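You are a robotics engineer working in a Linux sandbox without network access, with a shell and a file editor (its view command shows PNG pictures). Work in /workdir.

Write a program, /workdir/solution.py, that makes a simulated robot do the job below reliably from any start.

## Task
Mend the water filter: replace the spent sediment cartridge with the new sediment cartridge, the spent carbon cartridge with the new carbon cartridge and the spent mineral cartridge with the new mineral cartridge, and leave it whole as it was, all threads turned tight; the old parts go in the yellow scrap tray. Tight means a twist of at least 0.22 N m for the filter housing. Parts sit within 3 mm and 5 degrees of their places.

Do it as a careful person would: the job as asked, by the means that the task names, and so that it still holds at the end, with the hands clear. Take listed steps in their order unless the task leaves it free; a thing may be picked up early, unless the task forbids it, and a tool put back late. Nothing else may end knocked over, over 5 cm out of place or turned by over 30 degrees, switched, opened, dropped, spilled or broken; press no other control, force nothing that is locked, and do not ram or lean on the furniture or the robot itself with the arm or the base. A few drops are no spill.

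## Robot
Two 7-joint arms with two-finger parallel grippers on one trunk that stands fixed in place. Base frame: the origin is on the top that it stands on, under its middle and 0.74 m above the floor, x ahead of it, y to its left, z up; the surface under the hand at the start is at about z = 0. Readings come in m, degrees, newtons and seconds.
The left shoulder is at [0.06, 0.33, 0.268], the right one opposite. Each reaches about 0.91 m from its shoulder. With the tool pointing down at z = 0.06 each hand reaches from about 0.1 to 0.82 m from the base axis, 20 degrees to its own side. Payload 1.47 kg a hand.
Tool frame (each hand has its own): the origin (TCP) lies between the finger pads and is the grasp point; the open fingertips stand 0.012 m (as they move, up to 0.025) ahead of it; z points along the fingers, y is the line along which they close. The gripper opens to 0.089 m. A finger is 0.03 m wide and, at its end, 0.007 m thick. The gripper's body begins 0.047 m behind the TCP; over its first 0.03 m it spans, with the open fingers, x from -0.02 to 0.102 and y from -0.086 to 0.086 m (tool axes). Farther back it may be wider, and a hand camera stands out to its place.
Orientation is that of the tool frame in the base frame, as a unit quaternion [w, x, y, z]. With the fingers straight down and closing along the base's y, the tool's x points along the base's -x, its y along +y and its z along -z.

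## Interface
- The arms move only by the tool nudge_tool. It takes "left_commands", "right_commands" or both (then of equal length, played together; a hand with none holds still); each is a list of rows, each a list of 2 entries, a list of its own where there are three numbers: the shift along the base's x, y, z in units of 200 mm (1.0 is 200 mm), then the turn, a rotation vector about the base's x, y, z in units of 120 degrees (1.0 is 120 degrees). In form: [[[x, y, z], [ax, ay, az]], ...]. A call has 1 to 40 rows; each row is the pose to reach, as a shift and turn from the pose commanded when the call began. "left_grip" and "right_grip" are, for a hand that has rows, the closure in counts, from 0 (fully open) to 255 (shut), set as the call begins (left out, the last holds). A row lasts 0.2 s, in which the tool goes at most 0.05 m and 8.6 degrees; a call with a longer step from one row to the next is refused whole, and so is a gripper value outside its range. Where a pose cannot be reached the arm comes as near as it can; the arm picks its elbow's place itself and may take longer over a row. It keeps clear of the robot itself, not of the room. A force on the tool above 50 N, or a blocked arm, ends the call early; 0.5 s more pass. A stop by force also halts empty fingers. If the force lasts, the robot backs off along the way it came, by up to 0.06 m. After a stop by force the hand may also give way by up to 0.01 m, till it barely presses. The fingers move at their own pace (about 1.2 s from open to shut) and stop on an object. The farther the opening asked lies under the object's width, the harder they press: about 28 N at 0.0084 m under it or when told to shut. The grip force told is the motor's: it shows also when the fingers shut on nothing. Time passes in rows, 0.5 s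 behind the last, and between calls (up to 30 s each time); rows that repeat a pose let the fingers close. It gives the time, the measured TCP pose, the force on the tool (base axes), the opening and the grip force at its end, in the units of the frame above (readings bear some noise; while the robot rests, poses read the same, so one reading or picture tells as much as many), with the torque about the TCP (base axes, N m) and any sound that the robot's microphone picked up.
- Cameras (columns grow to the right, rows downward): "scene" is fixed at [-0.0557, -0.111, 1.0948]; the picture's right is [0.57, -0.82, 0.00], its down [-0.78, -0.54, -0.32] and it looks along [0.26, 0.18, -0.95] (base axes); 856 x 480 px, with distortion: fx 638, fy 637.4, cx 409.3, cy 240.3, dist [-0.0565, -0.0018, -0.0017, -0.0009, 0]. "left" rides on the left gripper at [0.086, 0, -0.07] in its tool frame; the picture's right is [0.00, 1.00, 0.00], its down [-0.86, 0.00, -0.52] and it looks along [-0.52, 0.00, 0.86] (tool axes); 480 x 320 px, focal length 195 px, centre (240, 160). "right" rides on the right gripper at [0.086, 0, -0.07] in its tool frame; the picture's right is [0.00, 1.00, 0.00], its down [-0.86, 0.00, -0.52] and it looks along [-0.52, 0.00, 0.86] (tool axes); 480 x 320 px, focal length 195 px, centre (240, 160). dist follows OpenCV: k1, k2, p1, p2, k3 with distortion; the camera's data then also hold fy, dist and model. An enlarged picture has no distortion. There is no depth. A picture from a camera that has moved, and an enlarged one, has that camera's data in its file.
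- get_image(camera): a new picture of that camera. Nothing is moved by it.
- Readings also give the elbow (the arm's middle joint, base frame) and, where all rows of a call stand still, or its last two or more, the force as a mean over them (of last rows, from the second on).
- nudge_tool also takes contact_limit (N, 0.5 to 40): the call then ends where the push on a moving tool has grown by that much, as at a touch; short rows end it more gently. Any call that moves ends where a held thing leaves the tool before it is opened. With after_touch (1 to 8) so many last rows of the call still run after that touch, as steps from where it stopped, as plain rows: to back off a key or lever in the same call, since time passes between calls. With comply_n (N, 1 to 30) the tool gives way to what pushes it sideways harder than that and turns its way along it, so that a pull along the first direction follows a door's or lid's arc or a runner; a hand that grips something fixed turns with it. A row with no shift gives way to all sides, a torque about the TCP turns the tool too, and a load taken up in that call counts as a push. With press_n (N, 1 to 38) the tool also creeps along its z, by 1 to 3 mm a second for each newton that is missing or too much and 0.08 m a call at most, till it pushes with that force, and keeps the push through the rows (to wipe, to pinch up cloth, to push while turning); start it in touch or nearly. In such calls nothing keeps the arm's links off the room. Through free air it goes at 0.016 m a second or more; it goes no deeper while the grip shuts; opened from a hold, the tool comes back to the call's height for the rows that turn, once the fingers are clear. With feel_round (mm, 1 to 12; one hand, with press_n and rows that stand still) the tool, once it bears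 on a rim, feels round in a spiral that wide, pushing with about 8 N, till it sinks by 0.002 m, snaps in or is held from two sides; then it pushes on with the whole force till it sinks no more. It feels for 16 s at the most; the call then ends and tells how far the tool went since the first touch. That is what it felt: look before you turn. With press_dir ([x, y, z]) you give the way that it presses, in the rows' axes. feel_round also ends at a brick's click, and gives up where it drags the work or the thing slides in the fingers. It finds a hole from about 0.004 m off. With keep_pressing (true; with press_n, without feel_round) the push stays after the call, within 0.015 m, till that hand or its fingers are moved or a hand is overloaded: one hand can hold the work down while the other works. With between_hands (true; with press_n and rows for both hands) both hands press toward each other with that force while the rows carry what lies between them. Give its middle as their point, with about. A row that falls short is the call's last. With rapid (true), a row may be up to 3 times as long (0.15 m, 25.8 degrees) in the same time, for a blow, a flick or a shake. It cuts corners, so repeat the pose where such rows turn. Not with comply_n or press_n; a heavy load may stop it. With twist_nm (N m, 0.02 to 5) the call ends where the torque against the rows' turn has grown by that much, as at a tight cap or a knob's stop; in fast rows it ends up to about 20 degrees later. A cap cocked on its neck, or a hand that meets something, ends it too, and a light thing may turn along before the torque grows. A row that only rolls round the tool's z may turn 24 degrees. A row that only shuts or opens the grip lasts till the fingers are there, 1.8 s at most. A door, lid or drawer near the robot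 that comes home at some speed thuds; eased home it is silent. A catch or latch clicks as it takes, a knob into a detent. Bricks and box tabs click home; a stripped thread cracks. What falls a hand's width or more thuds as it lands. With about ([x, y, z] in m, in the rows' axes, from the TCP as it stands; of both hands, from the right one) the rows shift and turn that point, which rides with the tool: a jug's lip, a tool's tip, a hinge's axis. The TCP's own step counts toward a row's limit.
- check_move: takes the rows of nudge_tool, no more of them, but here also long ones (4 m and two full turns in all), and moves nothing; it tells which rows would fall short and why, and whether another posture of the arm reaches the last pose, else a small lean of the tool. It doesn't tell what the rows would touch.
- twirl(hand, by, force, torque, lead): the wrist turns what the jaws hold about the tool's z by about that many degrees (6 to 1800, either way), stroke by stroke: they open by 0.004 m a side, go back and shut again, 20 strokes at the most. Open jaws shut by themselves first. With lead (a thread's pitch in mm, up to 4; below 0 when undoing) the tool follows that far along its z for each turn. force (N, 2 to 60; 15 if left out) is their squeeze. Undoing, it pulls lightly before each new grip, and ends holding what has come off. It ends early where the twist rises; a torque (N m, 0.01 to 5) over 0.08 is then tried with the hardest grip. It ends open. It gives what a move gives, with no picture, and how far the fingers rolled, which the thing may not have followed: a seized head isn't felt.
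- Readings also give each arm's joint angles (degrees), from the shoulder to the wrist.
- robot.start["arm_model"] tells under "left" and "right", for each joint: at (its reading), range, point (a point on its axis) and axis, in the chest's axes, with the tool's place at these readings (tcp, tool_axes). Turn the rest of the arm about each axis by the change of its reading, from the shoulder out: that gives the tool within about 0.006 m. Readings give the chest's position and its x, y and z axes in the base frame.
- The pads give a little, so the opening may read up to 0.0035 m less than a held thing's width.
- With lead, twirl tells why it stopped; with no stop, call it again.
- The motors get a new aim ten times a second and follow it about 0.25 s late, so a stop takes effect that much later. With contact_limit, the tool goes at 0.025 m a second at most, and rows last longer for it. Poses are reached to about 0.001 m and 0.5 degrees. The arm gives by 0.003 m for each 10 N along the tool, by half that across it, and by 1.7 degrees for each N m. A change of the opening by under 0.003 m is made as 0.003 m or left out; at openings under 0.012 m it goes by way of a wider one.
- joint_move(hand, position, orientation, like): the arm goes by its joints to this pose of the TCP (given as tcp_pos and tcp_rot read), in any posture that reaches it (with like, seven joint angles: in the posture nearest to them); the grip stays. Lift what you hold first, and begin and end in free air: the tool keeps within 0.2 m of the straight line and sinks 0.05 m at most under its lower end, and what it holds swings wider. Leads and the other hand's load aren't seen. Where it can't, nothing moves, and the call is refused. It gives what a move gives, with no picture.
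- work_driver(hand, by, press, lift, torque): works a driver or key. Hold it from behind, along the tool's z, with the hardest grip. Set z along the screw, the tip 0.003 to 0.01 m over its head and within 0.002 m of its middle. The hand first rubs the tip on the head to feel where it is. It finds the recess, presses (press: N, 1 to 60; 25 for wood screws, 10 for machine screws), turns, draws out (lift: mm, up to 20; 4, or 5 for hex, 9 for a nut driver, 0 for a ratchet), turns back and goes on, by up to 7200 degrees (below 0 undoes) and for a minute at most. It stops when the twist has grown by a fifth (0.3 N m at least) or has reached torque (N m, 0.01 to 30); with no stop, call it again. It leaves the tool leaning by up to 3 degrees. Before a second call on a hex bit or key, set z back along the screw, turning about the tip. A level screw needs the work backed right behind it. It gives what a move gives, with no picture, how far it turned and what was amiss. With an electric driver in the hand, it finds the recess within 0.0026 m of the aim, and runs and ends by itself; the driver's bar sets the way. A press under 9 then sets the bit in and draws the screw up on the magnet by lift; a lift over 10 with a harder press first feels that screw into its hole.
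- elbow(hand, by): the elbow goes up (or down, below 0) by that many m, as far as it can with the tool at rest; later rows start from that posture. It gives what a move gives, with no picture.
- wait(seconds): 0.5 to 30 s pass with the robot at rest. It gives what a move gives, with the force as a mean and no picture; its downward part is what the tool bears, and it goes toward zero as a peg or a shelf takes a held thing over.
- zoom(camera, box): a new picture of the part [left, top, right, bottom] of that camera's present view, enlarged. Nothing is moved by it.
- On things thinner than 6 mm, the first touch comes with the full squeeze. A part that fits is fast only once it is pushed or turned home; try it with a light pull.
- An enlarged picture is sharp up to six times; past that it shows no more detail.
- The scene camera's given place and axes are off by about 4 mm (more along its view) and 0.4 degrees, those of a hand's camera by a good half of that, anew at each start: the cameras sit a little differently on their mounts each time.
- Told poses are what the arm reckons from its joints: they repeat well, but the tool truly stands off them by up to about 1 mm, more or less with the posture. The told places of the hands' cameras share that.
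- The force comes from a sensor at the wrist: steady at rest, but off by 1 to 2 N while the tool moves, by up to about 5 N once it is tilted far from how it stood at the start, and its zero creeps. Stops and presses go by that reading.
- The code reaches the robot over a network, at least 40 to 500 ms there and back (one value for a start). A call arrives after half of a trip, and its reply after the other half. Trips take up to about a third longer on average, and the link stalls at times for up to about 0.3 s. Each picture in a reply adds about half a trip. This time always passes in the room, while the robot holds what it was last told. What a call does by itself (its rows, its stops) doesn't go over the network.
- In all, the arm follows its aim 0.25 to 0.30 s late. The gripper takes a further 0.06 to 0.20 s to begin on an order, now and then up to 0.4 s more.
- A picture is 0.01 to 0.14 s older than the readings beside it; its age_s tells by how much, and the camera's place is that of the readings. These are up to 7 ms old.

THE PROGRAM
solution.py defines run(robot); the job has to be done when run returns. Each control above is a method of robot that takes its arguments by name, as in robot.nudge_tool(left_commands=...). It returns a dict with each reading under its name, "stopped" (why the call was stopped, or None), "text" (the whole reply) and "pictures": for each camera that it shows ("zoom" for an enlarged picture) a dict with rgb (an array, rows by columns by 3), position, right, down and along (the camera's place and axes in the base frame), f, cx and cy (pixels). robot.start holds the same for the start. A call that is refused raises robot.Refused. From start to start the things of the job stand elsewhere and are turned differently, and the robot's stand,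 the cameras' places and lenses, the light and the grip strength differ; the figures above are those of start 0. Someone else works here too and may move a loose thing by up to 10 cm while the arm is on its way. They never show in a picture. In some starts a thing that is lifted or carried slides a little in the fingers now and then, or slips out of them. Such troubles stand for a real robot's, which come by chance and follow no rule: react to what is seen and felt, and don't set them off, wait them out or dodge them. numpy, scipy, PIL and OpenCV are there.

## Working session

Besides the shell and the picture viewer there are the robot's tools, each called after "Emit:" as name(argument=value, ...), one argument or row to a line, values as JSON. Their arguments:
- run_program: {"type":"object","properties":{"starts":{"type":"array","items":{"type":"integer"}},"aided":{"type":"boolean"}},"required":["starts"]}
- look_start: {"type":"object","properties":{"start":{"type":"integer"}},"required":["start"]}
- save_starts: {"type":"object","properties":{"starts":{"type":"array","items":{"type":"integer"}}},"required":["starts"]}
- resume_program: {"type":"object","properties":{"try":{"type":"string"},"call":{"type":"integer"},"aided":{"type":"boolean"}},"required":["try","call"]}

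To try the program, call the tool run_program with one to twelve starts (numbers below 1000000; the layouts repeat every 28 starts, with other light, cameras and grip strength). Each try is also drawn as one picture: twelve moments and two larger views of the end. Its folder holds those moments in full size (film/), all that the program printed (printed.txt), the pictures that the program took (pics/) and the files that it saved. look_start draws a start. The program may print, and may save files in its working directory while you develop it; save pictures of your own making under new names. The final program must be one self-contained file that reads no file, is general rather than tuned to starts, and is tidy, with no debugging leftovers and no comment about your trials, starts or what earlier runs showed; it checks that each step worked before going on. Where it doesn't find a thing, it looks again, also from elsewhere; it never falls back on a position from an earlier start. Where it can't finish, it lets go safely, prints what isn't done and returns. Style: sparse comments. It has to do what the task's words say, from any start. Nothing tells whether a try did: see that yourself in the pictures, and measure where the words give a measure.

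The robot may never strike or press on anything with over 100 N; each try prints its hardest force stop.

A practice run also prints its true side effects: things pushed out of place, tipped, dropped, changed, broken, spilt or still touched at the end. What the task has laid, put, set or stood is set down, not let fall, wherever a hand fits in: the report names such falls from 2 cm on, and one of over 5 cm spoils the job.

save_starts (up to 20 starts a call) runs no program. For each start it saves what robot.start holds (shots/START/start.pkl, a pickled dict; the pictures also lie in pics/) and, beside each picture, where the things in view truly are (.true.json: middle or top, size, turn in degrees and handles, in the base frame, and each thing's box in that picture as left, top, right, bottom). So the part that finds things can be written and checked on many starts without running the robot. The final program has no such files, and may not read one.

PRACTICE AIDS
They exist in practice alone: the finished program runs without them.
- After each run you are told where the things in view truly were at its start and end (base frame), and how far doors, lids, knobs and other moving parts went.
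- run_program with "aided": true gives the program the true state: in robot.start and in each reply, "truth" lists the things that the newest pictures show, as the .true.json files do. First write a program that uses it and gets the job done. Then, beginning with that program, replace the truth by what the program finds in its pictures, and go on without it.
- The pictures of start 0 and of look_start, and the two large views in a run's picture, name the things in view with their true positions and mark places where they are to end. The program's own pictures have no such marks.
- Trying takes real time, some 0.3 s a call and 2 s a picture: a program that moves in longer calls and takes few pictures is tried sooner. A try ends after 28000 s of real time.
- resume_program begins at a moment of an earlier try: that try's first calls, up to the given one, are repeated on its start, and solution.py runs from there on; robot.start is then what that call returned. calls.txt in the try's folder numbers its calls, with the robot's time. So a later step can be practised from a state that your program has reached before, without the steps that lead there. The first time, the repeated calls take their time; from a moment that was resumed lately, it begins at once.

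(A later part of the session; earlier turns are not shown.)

```bash
cd /workdir && wc -l src/*.py && cat build.sh && cat src/a_head.py src/b_hand.py
```

```text
   22 src/a_head.py
  224 src/b_hand.py
   32 src/c_room.py
  366 src/d_see.py
   27 src/dev_jm.py
  238 src/dev_job.py
   17 src/dev_profile.py
   23 src/dev_survey.py
  724 src/e_job.py
   57 src/z_dev.py
   52 src/z_drop.py
 1782 total
#!/bin/bash
# usage: build.sh [extra files appended]
cd /workdir; cat src/a_head.py src/b_hand.py src/c_room.py src/d_see.py src/e_job.py "$@" > solution.py; python3 -c "import ast;ast.parse(open('solution.py').read())"; wc -l solution.py
"""Replace the three cartridges of the water filter and scrap the spent ones."""
from collections import namedtuple
from functools import cached_property
from itertools import permutations, product

import cv2
import numpy as np
from scipy import ndimage, optimize
from scipy.spatial.transform import Rotation

# A part is gripped depth below its top, which shows rings of these radii. Its sides are (from, to, radius);
# its hoops are (level, radius, way of the face they bound, or 0 where they show through the glass).
Shape = namedtuple("Shape", "radius height depth rings sides hoops")
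CARTRIDGE = Shape(0.0215, 0.100, 0.016, (0.0212, 0.007), ((0.0, 0.1, 0.021),),
                  ((0.0, 0.0212, -1), (0.0, 0.007, -1), (0.1, 0.007, 1), (0.1, 0.0212, 1)))
HOUSING = Shape(0.029, 0.122, 0.010, (0.0285,), ((0.0, 0.013, 0.0268), (0.013, 0.106, 0.0253), (0.106, 0.122, 0.029)),
                ((0.0, 0.0235, 0), (0.0, 0.0268, 0), (0.013, 0.0268, 0), (0.106, 0.029, -1), (0.1215, 0.029, 1)))
STAGES = ("sediment", "carbon", "mineral")
DECK, COLLAR = 0.030, 0.011
SEAT_SPACING = 0.100
TRAY_HALF, TRAY_RIM, TRAY_FLOOR = (0.110, 0.070), 0.035, 0.004


# ---------------------------------------------------------------- hands

# yaw turns the downward tool about z and is not wrapped; pitch raises the camera's side.
Pose = namedtuple("Pose", "pos yaw pitch")
# With the held part upright: the tool's pitch, its height over the part's foot and its offset from the part's axis.
Hold = namedtuple("Hold", "pitch rise offset")
FULL_GAP = 0.0889
HOVER = 0.23
UPPER_ARM, FOREARM, WRIST_ASIDE, WRIST_BEHIND = 0.2977, 0.351, 0.076, 0.247


def pose(x, y, z, yaw, pitch=0.0):
    return Pose(np.array([x, y, z], float), float(yaw), float(pitch))


def at_height(p, z):
    return pose(p.pos[0], p.pos[1], z, p.yaw, p.pitch)


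def raised(p, by):
    return at_height(p, p.pos[2] + by)


def turn_of(p):
    return Rotation.from_euler("ZY", [p.yaw, 180.0 + p.pitch], degrees=True)


def wrap(angle):
    return (angle + 180.0) % 360.0 - 180.0


def heading(angle):
    return np.array([np.cos(np.radians(angle)), np.sin(np.radians(angle))])


def angle_of(v):
    return np.degrees(np.arctan2(v[1], v[0]))


def dist(a, b):
    return float(np.linalg.norm(np.subtract(a, b)))


class Hand:
    """One arm. Its twist (yaw less the bearing from its column) stays clear of the wrist's ends."""

    def __init__(self, robot, name):
        self.robot, self.name = robot, name
        self.side = 1.0 if name == "left" else -1.0
        self.model = robot.start["arm_model"][name]
        self.chest = np.array(robot.start["chest position"])
        self.column = np.array(self.model["point"][0][:2])
        self.side_room = 0.3 if name == "left" else 0.005
        self.lens = Lens()
        self.reply = robot.start
        self.pose = self.measured()
        self.resting = False

    def read(self, key):
        return np.array(self.reply[f"{self.name}_{key}"], float)

    @property
    def gap(self):
        return float(self.read("finger_gap"))

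    @property
    def slipped(self):
        return "left the tool" in (self.reply.get("stopped") or "")

    def bearing(self, xy):
        return angle_of(np.asarray(xy)[:2] - self.column)

    def radius(self, xy):
        return dist(np.asarray(xy)[:2], self.column)

    def aim(self, xy, z, twist, pitch=0.0):
        return pose(xy[0], xy[1], z, self.bearing(xy) + self.side * twist, pitch)

    def usable_yaw(self, xy, yaw):
        middle = self.aim(xy, 0.0, 180.0).yaw
        return middle + wrap(yaw - middle)

    def measured(self):
        pos, (w, x, y, z) = self.read("tcp_pos"), self.read("tcp_rot")
        axes = Rotation.from_quat([x, y, z, w]).as_matrix()
        yaw = angle_of(axes[:2, 1]) - 90.0
        near = self.aim(pos, 0.0, 180.0 + self.read("joint angles")[6]).yaw
        pitch = np.degrees(np.arctan2(axes[2, 0], -axes[2, 2]))
        return Pose(pos, near + wrap(yaw - near), pitch)

    def look(self, box=None):
        reply = self.robot.zoom(camera=self.name, box=box) if box else self.robot.get_image(camera=self.name)
        return View(reply["pictures"]["zoom" if box else self.name], self.gap, self.lens, turn_of(self.pose))

    def rows(self, poses):
        back = turn_of(self.pose).inv()
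        return [[((p.pos - self.pose.pos) / 0.2).tolist(),
                 ((turn_of(p) * back).as_rotvec(degrees=True) / 120.0).tolist()] for p in poses]

    def play(self, poses, gap=None, **options):
        """Sends poses as rows; False if the hand was stopped or fell short."""
        self.resting = False
        if gap is not None:
            options[f"{self.name}_grip"] = int(round(255 * (1 - min(gap, FULL_GAP) / FULL_GAP)))
        for i in range(0, len(poses), 40):
            part = poses[i:i + 40]
            self.reply = self.robot.nudge_tool(**{f"{self.name}_commands": self.rows(part)}, **options)
            now = self.measured()
            if self.reply["stopped"] or dist(now.pos, part[-1].pos) > 0.006:
                self.pose = now
                return False
            self.pose = part[-1]
        return True

    def move(self, *stops, step=0.035, turn=8.0, **options):
        """Goes through the stops in straight lines, easing in and out."""
        points = np.array([[*p.pos, p.yaw, p.pitch] for p in (self.pose, *stops)])
        legs = np.diff(points, axis=0)
        cost = np.maximum(np.linalg.norm(legs[:, :3], axis=1) / step, np.hypot(legs[:, 3], legs[:, 4]) / turn)
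        marks = np.concatenate([[0.0], np.cumsum(cost + 1e-9)])
        count = int(np.ceil(marks[-1])) + 2
        pace = np.minimum(1.0, np.minimum(np.arange(1, count + 1), np.arange(count, 0, -1)) / 2.5)
        pace = pace if pace.sum() >= marks[-1] else np.insert(pace, count // 2, 1.0)
        times = np.cumsum(pace) / pace.sum() * marks[-1]
        path = np.column_stack([np.interp(times, marks, c) for c in points.T])
        return self.play([pose(*row) for row in path], **options)

    def feel_down(self, goal, limit):
        """Sinks until it touches; returns how far above the goal it ends."""
        if not self.move(goal, contact_limit=limit) and self.pose.pos[2] > goal.pos[2] + 0.008 and not self.slipped:
            self.move(goal, contact_limit=limit)
        return self.pose.pos[2] - goal.pos[2]

    def grip(self, gap):
        self.play([self.pose], gap=gap)
        return self.gap

    def roll(self, yaw, gap, step=22.0, shift=0.0, **options):
        """Sets the fingers, then turns about the tool's own axis."""
        count = int(np.ceil(abs(yaw - self.pose.yaw) / step))
        yaws = np.linspace(self.pose.yaw, yaw, count + 1)
        return self.play([Pose(self.pose.pos + shift, y, 0.0) for y in yaws], gap=gap, **options)

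    def links(self, angles):
        """Tool position, tool rotation and elbow position at these joint angles."""
        points = np.array([self.model["tcp"], self.model["point"][3]])
        axes = np.array(self.model["tool_axes"]).T
        turns = np.radians(angles - self.model["at"])[:, None] * self.model["axis"]
        for j, turn in reversed(list(enumerate(Rotation.from_rotvec(turns).as_matrix()))):
            moved = slice(0, 2 if j < 3 else 1)
            points[moved] = (points[moved] - self.model["point"][j]) @ turn.T + self.model["point"][j]
            axes = turn @ axes
        return points[0] + self.chest, axes, points[1] + self.chest

    def strain(self, p):
        """How awkward a pose is: infinite out of reach, or where the elbow could meet a wall at the side."""
        wrist = p.pos - turn_of(p).apply([0.0, 0.0, WRIST_BEHIND])
        radius, rise = self.radius(wrist), wrist[2] - self.chest[2]
        span = np.hypot(radius - WRIST_ASIDE, rise)
        folded = max(0.0, 0.175 - span)
        if radius < (0.152 if rise > 0.04 else 0.2) or span > 0.643 or (folded and self.side_room < 0.3):
            return np.inf
        bend = np.arccos(np.clip((UPPER_ARM ** 2 + span ** 2 - FOREARM ** 2) / (2 * UPPER_ARM * span), -1.0, 1.0))
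        elbow = UPPER_ARM * np.cos(np.arctan2(rise, radius - WRIST_ASIDE) + bend)
        spare = self.side_room - self.side * elbow * heading(self.bearing(wrist))[1]
        if spare < 0.0:
            return np.inf
        return 0.02 * max(0.0, radius - 0.45) + 0.2 * max(0.0, 0.18 - radius) + 0.1 * (folded + max(0.0, 0.06 - spare))

    def postures(self, goal):
        """Joint angles for the pose, those first whose way there keeps the elbow off a wall at the side."""
        axes, start = turn_of(goal).as_matrix(), self.read("joint angles")
        bearing = self.bearing(goal.pos - WRIST_BEHIND * axes[:, 2])
        roll = self.side * (goal.yaw - bearing) - 180.0
        low, high = np.array(self.model["range"]).T

        def miss(angles, swivel):
            pos, now, _ = self.links(angles)
            return np.concatenate([300 * (pos - goal.pos), 40 * (now - axes).ravel(), [angles[2] - swivel]])

        found = []
        for swivel in (0.0, 12.0, 24.0, 40.0):
            guess = [-self.side * bearing - swivel, -30.0, swivel, 120.0, 0.0, 85.0, roll]
            fit = optimize.least_squares(miss, guess, args=(swivel,), method="lm", max_nfev=300)
            if fit.cost < 0.05 and np.all((low < fit.x) & (fit.x < high)):
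                out = max(self.side * (self.links(q)[2][1] - self.column[1]) for q in np.linspace(start, fit.x, 5)[2:])
                found.append((max(0.0, out - self.side_room), fit.x))
        found.sort(key=lambda f: f[0])
        return [angles for out, angles in found if out < found[0][0] + 0.02]

    def swing(self, goal):
        """Goes to the goal by the joints; a hand that finds no way from close by the trunk first draws away from it."""
        self.resting = False
        x, y, z, w = turn_of(goal).as_quat()
        postures = self.postures(goal)
        for angles in postures:
            try:
                self.reply = self.robot.joint_move(hand=self.name, position=goal.pos.tolist(),
                                                   orientation=[w, x, y, z], like=angles.tolist())
            except self.robot.Refused:
                continue
            self.pose = self.measured() if self.reply["stopped"] else goal
            return not self.reply["stopped"]
        away = Pose(self.pose.pos + [0.08, 0.0, 0.04], self.pose.yaw, 0.7 * self.pose.pitch)
        return bool(postures) and self.pose.pos[0] < 0.2 and self.move(away) and self.swing(goal)

    def travel(self, goal):
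        """Rises clear of everything on the table and swings over to the goal."""
        if self.pose.pos[2] < HOVER - 0.005 and not self.move(at_height(self.pose, HOVER)):
            return False
        return self.swing(goal)

    def reaches(self, goal):
        try:
            text = self.robot.check_move(**{f"{self.name}_commands": self.rows([goal])})["text"]
        except self.robot.Refused:
            return False
        return "short" not in text or "another posture of the arm reaches" in text

    def rest(self):
        if not self.resting:
            out = np.degrees(np.arcsin(min(self.side_room / 0.27, 0.75)))
            self.resting = self.travel(self.aim(self.column + 0.27 * heading(self.side * out), 0.58, 180.0))
```

```bash
cd /workdir && cat src/c_room.py
```

```text
# ---------------------------------------------------------------- clearance

# An upright obstacle: in plan, all that lies within radius of the line from a to b.
Post = namedtuple("Post", "a b radius top")
MAST = [Post((0.0, 0.0), (-0.1, 0.0), 0.052, 0.12), Post((-0.02, 0.0), (-0.08, 0.0), 0.035, 1.0)]


def gripper_points(p, gap):
    s = gap / 2
    corner = [(0.015, s + 0.007, 0.022), (0.015, s + 0.015, 0.012), (0.015, s + 0.017, -0.022),
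              (0.008, s + 0.033, -0.039), (0.008, s + 0.049, -0.054), (0.022, 0.05, -0.048),
              (0.022, 0.02, -0.048)]
    corner += [(x, y, z) for x, z in ((0.035, -0.12), (0.035, -0.16), (0.05, -0.22), (0.06, -0.28)) for y in (x / 3, x)]
    camera = [(0.075, -0.078), (0.1, -0.066), (0.113, -0.09), (0.055, -0.1), (-0.057, -0.082)]
    points = [(i * x, j * y, z) for x, y, z in corner for i in (-1, 1) for j in (-1, 1)]
    points += [(x, y, z) for x, z in camera for y in (-0.02, 0.0, 0.02)]
    return p.pos + turn_of(p).apply(points)


def beside(xy, post):
    a, line = np.asarray(post.a), np.subtract(post.b, post.a)
    along = np.clip((xy - a) @ line / (line @ line + 1e-12), 0.0, 1.0)
    return np.linalg.norm(xy - a - along[..., None] * line, axis=-1) - post.radius


def clearance(points, posts):
    least = points[:, 2].min()
    for post in posts:
        side, above = beside(points[:, :2], post), points[:, 2] - post.top
        least = min(least, np.where(np.minimum(side, above) > 0, np.hypot(side, above), np.maximum(side, above)).min())
    return least
```

```bash
cd /workdir && cat src/d_see.py
```

```text
# ---------------------------------------------------------------- seeing

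UP = np.array([0.0, 0.0, 1.0])
# How a cartridge's ribbed side differs from its top in the two hues and in brightness, and by how much that varies.
SIDE_SHADE, SIDE_SPREAD = (0.02, 0.05, -0.45), (0.08, 0.11, 0.45)


class Grid:
    """A patch of the table's plan; rows run along x and columns along y."""

    def __init__(self, low, high, step):
        self.low, self.step = np.array(low, float), step
        self.xy = np.stack(np.meshgrid(*(np.arange(a, b, step) for a, b in zip(low, high)), indexing="ij"), axis=-1)

    @classmethod
    def round(cls, xy, reach, step):
        return cls(np.subtract(xy, reach), np.add(xy, reach), step)

    def at(self, z):
        return np.dstack([self.xy, np.full(self.xy.shape[:2], z)])

    def value(self, image, xy):
        return ndimage.map_coordinates(image, ((np.atleast_2d(xy) - self.low) / self.step).T, order=1, mode="nearest")

    def peaks(self, score, least):
        top = (score == ndimage.maximum_filter(score, int(0.03 / self.step))) & (score > least)
        return sorted(zip(score[top], self.xy[top]), key=lambda peak: -peak[0])


def hue(tones):
    return -np.diff(tones, axis=-1)


def slopes(tones):
    return cv2.Sobel(tones, -1, 0, 1, scale=0.125) + 1j * cv2.Sobel(tones, -1, 1, 0, scale=0.125)


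def edge_field(tones, blur, soft):
    """Edges as complex numbers: the angle is twice the normal's, the size saturates at 1."""
    field = (slopes(cv2.GaussianBlur(tones, (0, 0), blur)) ** 2).mean(axis=2)
    return field / (np.abs(field) + soft ** 2)


class Lens:
    """What is learnt about a hand's camera: its offset along the tool's axes and the table's hue in it."""

    def __init__(self):
        self.offset, self.table, self.calibrated = np.zeros(3), None, False


class View:
    def __init__(self, picture, gap, lens, turn):
        self.rgb, self.gap, self.lens = picture["rgb"], gap, lens
        self.place, self.turn = np.array(picture["position"], float), turn.as_matrix()
        self.axes = np.array([picture["right"], picture["down"], picture["along"]], float)
        self.f, self.centre = picture["f"], np.array([picture["cx"], picture["cy"]])
        self.tones = np.log(self.rgb.astype(np.float32) + 12.0)

    @property
    def eye(self):
        return self.place + self.turn @ self.lens.offset

    @cached_property
    def edges(self):
        field = edge_field(self.tones, 1.0, 0.025) if self.f < 250 else edge_field(self.tones, 1.6, 0.012)
        return np.dstack([field.real, field.imag]).astype(np.float32)

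    @cached_property
    def smooth(self):
        return cv2.GaussianBlur(self.tones, (0, 0), 1.2 if self.f < 250 else 4.0)

    @cached_property
    def cover(self):
        """Per pixel: whether it shows the bare table, and whether it shows the yellow tray."""
        tones = self.smooth
        red, yellow = np.moveaxis(hue(tones) - self.lens.table, -1, 0)
        even = (tones[..., 1] > np.log(50.0)) & (np.abs(slopes(tones[..., 1])) < 0.05)
        bare = (np.abs(red) < 0.09) & (np.abs(yellow) < 0.13) & even
        return np.dstack([bare, (yellow > 0.35) & (red < 0.22)]).astype(np.float32)

    def project(self, points):
        """Pixels of the points, and which of them are in the picture and clear of the fingers."""
        local = (points - self.eye) @ self.axes.T
        ray = local[..., :2] / np.maximum(local[..., 2:], 1e-3)
        uv = self.centre + self.f * ray - 0.5
        inside = np.all((uv > 1) & (uv < np.array(self.rgb.shape[1::-1]) - 2), axis=-1)
        free = (ray[..., 1] < 0.13) | ((np.abs(ray[..., 0]) < self.gap / 0.23) & (ray[..., 1] < 0.7))
        return uv.astype(np.float32), inside & free

    def sample(self, image, points):
        uv, seen = self.project(points)
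        return cv2.remap(image, uv, None, cv2.INTER_LINEAR, borderMode=cv2.BORDER_REPLICATE), seen

    def trust(self, points):
        """How much this view counts at the points: most where it looks straight down."""
        sight = points - self.eye
        return (sight[..., 2] ** 2 / np.sum(sight ** 2, axis=-1)) ** 2


def table_hue(views):
    points = Grid((0.05, -0.45), (0.5, 0.35), 0.01).at(0.0)
    return np.median(np.concatenate([hue(t[seen]) for t, seen in (v.sample(v.tones, points) for v in views)]), axis=0)


def cover_votes(views, points):
    total = weight = 0.0
    for view in views:
        cover, seen = view.sample(view.cover, points)
        trust = (seen * view.trust(points))[..., None]
        total, weight = total + trust * cover, weight + trust
    return np.moveaxis(total / (weight + 0.03), -1, 0)


def find_tray(views, grid):
    """The tray's middle and the bearing of its long side."""
    bare, yellow = cover_votes(views, grid.at(TRAY_RIM / 2))
    span = np.arange(-int(0.14 / grid.step), int(0.14 / grid.step) + 1) * grid.step
    offsets = span[:, None] + 1j * span
    angles, scores = np.arange(0.0, 180.0, 2.0), []
    for angle in angles:
        local = offsets * np.exp(-1j * np.radians(angle))
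        inside = np.minimum(TRAY_HALF[0] - np.abs(local.real), TRAY_HALF[1] - np.abs(local.imag))
        kernel = np.clip(inside / grid.step + 0.5, 0.0, 1.0)
        scores.append(cv2.filter2D(yellow - bare, -1, kernel / kernel.sum(), borderType=cv2.BORDER_CONSTANT))
    near = np.maximum(np.array(scores) - np.max(scores) + 0.02, 0.0)
    middle = np.tensordot(near.sum(axis=0), grid.xy, 2) / near.sum()
    return middle, np.angle(near.sum(axis=(1, 2)) @ np.exp(2j * np.radians(angles)), deg=True) / 2


def tray_score(views, middle, angle):
    local = Grid(np.negative(TRAY_HALF), TRAY_HALF, 0.004).xy
    points = middle + local @ [heading(angle), heading(angle + 90.0)]
    bare, yellow = cover_votes(views, np.dstack([points, np.full(points.shape[:2], TRAY_RIM / 2)]))
    return np.mean(yellow - bare)


def ring_response(field, radius):
    span = np.arange(-int(radius + 3), int(radius + 3) + 1)
    place = span[:, None] + 1j * span
    kernel = np.exp(-0.5 * ((np.abs(place) - radius) / 0.6) ** 2)
    kernel = kernel / kernel.sum() * np.exp(2j * np.angle(place))
    return sum(cv2.filter2D(part(field).astype(np.float32), -1, part(kernel).astype(np.float32))
               for part in (np.real, np.imag))


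def outline(eye, centres, axes, shape):
    """Points on the edges of parts as the eye sees them, the edges' ways there, and which of them show."""
    feet, axes = (centres - shape.height / 2 * axes)[:, None], axes[:, None]
    along = np.sum((eye - feet) * axes, axis=-1, keepdims=True)
    out = eye - feet - along * axes
    far = np.linalg.norm(out, axis=-1, keepdims=True) + 1e-9
    out, across = out / far, np.cross(axes, out / far)
    points, ways, shown = [], [], []
    for (low, high, radius), sign in product(shape.sides, (-1.0, 1.0)):
        graze = np.arccos(np.minimum(radius / far, 1.0))
        levels = np.arange(low + 0.004, high, 0.008)[:, None]
        points.append(feet + levels * axes + radius * (np.cos(graze) * out + sign * np.sin(graze) * across))
        ways.append(np.broadcast_to(axes, points[-1].shape))
        shown.append(np.ones(points[-1].shape[:2], bool))
    angle = np.radians(np.arange(0.0, 360.0, 22.5))[:, None]
    for level, radius, facing in shape.hoops:
        points.append(feet + level * axes + radius * (np.cos(angle) * out + np.sin(angle) * across))
        ways.append(np.cos(angle) * across - np.sin(angle) * out)
        near = (far * np.cos(angle) > radius) & (radius > shape.radius / 2)
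        shown.append((near | (facing * (along - level) >= 0.0))[..., 0])
    return [np.concatenate(each, axis=1) for each in (points, ways, shown)]


def edge_match(view, points, ways):
    """How well the picture's edges run along the ways at the points, and which points it shows."""
    field, seen = view.sample(view.edges, points)
    step = view.project(points + 0.002 * ways)[0] - view.project(points)[0]
    twice = 2 * np.arctan2(step[..., 0], -step[..., 1])
    return field[..., 1] * np.sin(twice) - field[..., 0] * np.cos(twice), seen


def outline_score(views, centres, axes, shape):
    total = weight = 0.0
    for view in views:
        points, ways, shown = outline(view.eye, centres, axes, shape)
        match, seen = edge_match(view, points, ways)
        trust = seen * shown * view.trust(centres)[:, None]
        total, weight = total + (trust * match).mean(axis=1), weight + trust.mean(axis=1)
    return total / (weight + 0.12)


def top_face(views, xy, z):
    """The colour of a round top, and how uneven it is."""
    ring = np.array([[[*(xy + r * heading(a)), z] for a in range(0, 360, 20)] for r in (0.012, 0.016)])
    best = sorted((v for v in views if v.project(ring)[1].all()), key=lambda v: -v.trust(ring).mean())[:4]
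    if not best:
        return np.ones(3), 1.0
    tones = np.array([v.sample(v.tones, ring)[0].reshape(-1, 3) for v in best])
    return np.exp(np.median(tones, axis=(0, 1))), np.median(tones.std(axis=1).mean(axis=1))


def find_upright(views, grid, shape, foot):
    """Scores, places and top colours of what stands at this level in this shape, best first."""
    top = foot + shape.height
    points, total, weight = grid.at(top), np.zeros(grid.xy.shape[:2]), 0.0
    for view in views:
        tones, seen = view.sample(view.tones, points)
        field = edge_field(tones, 0.6, 0.02)
        trust = view.trust(points) * ndimage.minimum_filter(seen, int(1.6 * shape.radius / grid.step), mode="nearest")
        total += trust * np.mean([ring_response(field, r / grid.step) for r in shape.rings], axis=0)
        weight += trust
    found = []
    for rings, xy in grid.peaks(total / (weight + 0.15), 0.25)[:30]:
        middle = np.array([[*xy, top - shape.height / 2]])
        colour, uneven = top_face(views, xy, top)
        found.append((rings + outline_score(views, middle, UP[None], shape)[0] - 2 * uneven, xy, colour))
    return sorted(found, key=lambda f: -f[0])


def fit_top(view, xy, z, shape, reach=0.012):
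    """Score and exact place of a round top in an enlarged picture."""
    grid = Grid.round(xy, shape.radius + reach + 0.004, 0.0005)
    tones, seen = view.sample(view.tones, grid.at(z))
    field = edge_field(tones, 1.2, 0.015) * seen
    score = cv2.GaussianBlur(np.mean([ring_response(field, r / grid.step) for r in shape.rings], axis=0), (0, 0), 1.0)
    score[np.linalg.norm(grid.xy - xy, axis=-1) > reach] = 0.0
    near = np.maximum(score - 0.85 * score.max(), 1e-12)
    return score.max(), np.tensordot(near, grid.xy, 2) / near.sum()


def stage_of(colour):
    red, green, blue = colour
    if blue > 1.25 * red:
        return "mineral"
    if blue < 0.62 * red:
        return None
    return "carbon" if green < 88 else "sediment"


def top_height(view, p, shape):
    """Height over the tool of the top of what the fingers hold, by its far rim and its hole."""
    out = np.array([[*heading(a), 0.0] for a in np.arange(0.0, 360.0, 7.5)])
    heights = np.arange(-0.022, 0.03, 0.0005)
    tops = (p.pos + heights[:, None] * UP)[:, None]
    arcs = (out[out[:, :2] @ heading(p.yaw) > 0.3], out)
    score = np.mean([edge_match(view, tops + r * arc, np.cross(UP, arc))[0].mean(axis=1)
                     for r, arc in zip(shape.rings, arcs)], axis=0)
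    near = np.maximum(score - 0.9 * score.max(), 1e-12)
    return near @ heights / near.sum()


def fit_hold(view, p, shape, hold):
    """The hold that the picture shows, where it plainly differs from the expected one."""
    changes = np.array(list(product(np.arange(-39, 40, 3.0), np.arange(-0.01, 0.042, 0.002), np.arange(-0.02, 0.021, 0.002))))
    pitch, rise, offset = np.array(hold)[:, None, None] + changes.T[..., None]
    lean, ahead = np.radians(p.pitch - pitch), np.append(heading(p.yaw), 0.0)
    axes, out = np.sin(lean) * ahead + np.cos(lean) * UP, np.cos(lean) * ahead - np.sin(lean) * UP
    scores = outline_score([view], p.pos - (rise - shape.height / 2) * axes - offset * out, axes, shape)
    slight = np.all(np.abs(changes) < [8.0, 0.013, 0.011], axis=1)
    if scores.max() < max(0.3, scores[slight].max() + 0.06):
        return hold
    return Hold(*(hold + changes[scores.argmax()]))


def collar_blueness(views, xy):
    hues = []
    for view in views:
        facing = angle_of(view.eye[:2] - xy)
        points = np.array([[[*(xy + 0.033 * heading(facing + a)), DECK + 0.01] for a in range(-60, 61, 15)]])
        tones, seen = view.sample(view.tones, points)
        if 0.06 < dist(view.eye[:2], xy) < 0.45:
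            hues += list(tones[seen, 2] - tones[seen, 0])
    return np.mean(hues) if hues else 0.0


def find_seats(views, grid):
    """The three capped housings in their row, the one in the blue collar last."""
    caps = [xy for score, xy, _ in find_upright(views, grid, HOUSING, DECK)[:7] if score > 0.4]
    for first, middle, last in permutations(caps, 3):
        if abs(dist(first, last) - 2 * SEAT_SPACING) < 0.012 and dist((first + last) / 2, middle) < 0.008:
            return [first, middle, last][::1 if collar_blueness(views, last) > collar_blueness(views, first) else -1]
    return None


def lying_axes(yaws, slopes=0.0):
    yaws, slopes = np.broadcast_arrays(np.radians(yaws), np.radians(slopes))
    return np.column_stack([np.cos(yaws) * np.cos(slopes), np.sin(yaws) * np.cos(slopes), np.sin(slopes)])


def lean_of(axis):
    return np.degrees(np.arccos(axis[2]))


def tint_score(views, centres, axes, shape, colour):
    """How much more of this colour the views show inside the parts' outlines than just outside."""
    inner = list(product(np.linspace(-0.042, 0.042, 6), (-0.55, 0.55)))
    outer = list(product(np.linspace(-0.04, 0.04, 4), (-1.35, 1.35))) + list(product((-0.064, 0.064), (-0.4, 0.4)))
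    along, aside = np.array(inner + outer).T[..., None]
    total = weight = 0.0
    for view in views:
        across = np.cross(axes, centres - view.eye)
        across *= shape.radius / np.linalg.norm(across, axis=1, keepdims=True)
        tones, seen = view.sample(view.smooth, centres[:, None] + along * axes[:, None] + aside * across[:, None])
        shade = tones - np.log(colour)
        off = np.dstack([hue(shade), shade.mean(axis=2)]) - SIDE_SHADE
        like = np.exp(-0.5 * np.sum((off / SIDE_SPREAD) ** 2, axis=2))
        trust = seen.all(axis=1) * view.trust(centres)
        total += trust * (like[:, :len(inner)].mean(axis=1) - 0.7 * like[:, len(inner):].mean(axis=1))
        weight += trust
    return total / (weight + 0.12)


def lying_score(views, centres, axes, shape, colour):
    score = outline_score(views, centres, axes, shape)
    return score if shape is HOUSING or colour is None else 0.6 * score + 0.4 * tint_score(views, centres, axes, shape, colour)


def fit_lying(views, earlier, centre, axis, shape, colour):
    """Score, middle and axis, from foot to top, of the lying part that fits best near this one and is not in the earlier views."""
    shifts = np.array(list(product(*[np.arange(-0.03, 0.031, 0.006)] * 2, (-0.012, 0.0, 0.012, 0.024), range(-45, 46, 15))))
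    starts, slanted = centre + shifts[:, :3], lying_axes(angle_of(axis), 90.0 - lean_of(axis) + shifts[:, 3])
    best = lying_score(views, starts, slanted, shape, colour).argmax()
    chance, fits = np.random.default_rng(0), []
    for (middle, top), sign in product(((centre, axis), (starts[best], slanted[best])), (1.0, -1.0)):
        state = np.array([*middle, angle_of(sign * top), 90.0 - lean_of(sign * top)])
        for k in range(14):
            trials = state + 0.86 ** k * chance.normal(size=(120, 5)) * [0.003, 0.003, 0.004, 3.0, 4.0]
            trials[0] = state
            scores = lying_score(views, trials[:, :3], lying_axes(trials[:, 3], trials[:, 4]), shape, colour)
            state = trials[scores.argmax()]
        fits.append((scores.max(), state[:3], lying_axes([state[3]], state[4])[0]))
    score, centre, axis = max(fits, key=lambda fit: fit[0])
    return score - 0.7 * max(0.0, lying_score(earlier, centre[None], axis[None], shape, colour)[0]), centre, axis


def find_lying(views, earlier, places, shape, colour):
    """Scores, middles and axes of what lies or leans at the places and did not in the earlier views."""
    def batches(points):
        return np.array_split(points, len(points) // 4000 + 1)

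    places = np.concatenate([batch[cover_votes(views, batch[None])[0, 0] < 0.7] for batch in batches(places + shape.radius * UP)])
    yaws = np.arange(0.0, 180.0, 10.0)
    scores = np.array([np.concatenate([lying_score(views, batch, np.tile(axis, (len(batch), 1)), shape, colour)
                                       for batch in batches(places)]) for axis in lying_axes(yaws)])
    best = np.argsort(-scores.max(axis=0))[:1000]
    centres, axes = places[best], lying_axes(yaws[scores.argmax(axis=0)[best]])
    fresh = scores.max(axis=0)[best] - lying_score(earlier, centres, axes, shape, colour)
    taken = []
    for i in np.argsort(-fresh):
        if len(taken) < 6 and all(dist(centres[i], centres[other]) > 0.025 for other in taken):
            taken.append(i)
    return [fit_lying(views, earlier, centres[i], axes[i], shape, colour) for i in taken]


def find_hanging(views, earlier, seat):
    """Score, middle and axis of a housing that hangs askew on the cartridge on this seat."""
    yaws, slopes, sags, spans = np.array(list(product(range(0, 360, 6), range(45, 80, 4), (12, 16, 20), (0.05, 0.056)))).T
    top, axes = np.append(seat, DECK + CARTRIDGE.height), lying_axes(yaws, slopes)
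    centres = top + spans[:, None] * lying_axes(yaws, slopes - sags)
    best = outline_score(views, centres, axes, HOUSING).argmax()
    score, centre, axis = fit_lying(views, earlier, centres[best], axes[best], HOUSING, None)
    axis = axis * np.sign(axis[2])
    return score if dist(centre - 0.05 * axis, top) < 0.025 else 0.0, centre, axis


def unlike(colour, part):
    if part.shape is HOUSING or part.colour is None:
        return 0.0
    ratio = np.log(colour / part.colour)
    return max(0.0, np.linalg.norm(hue(ratio)) - 0.15) + 0.5 * max(0.0, abs(ratio.mean()) - 0.5)
```

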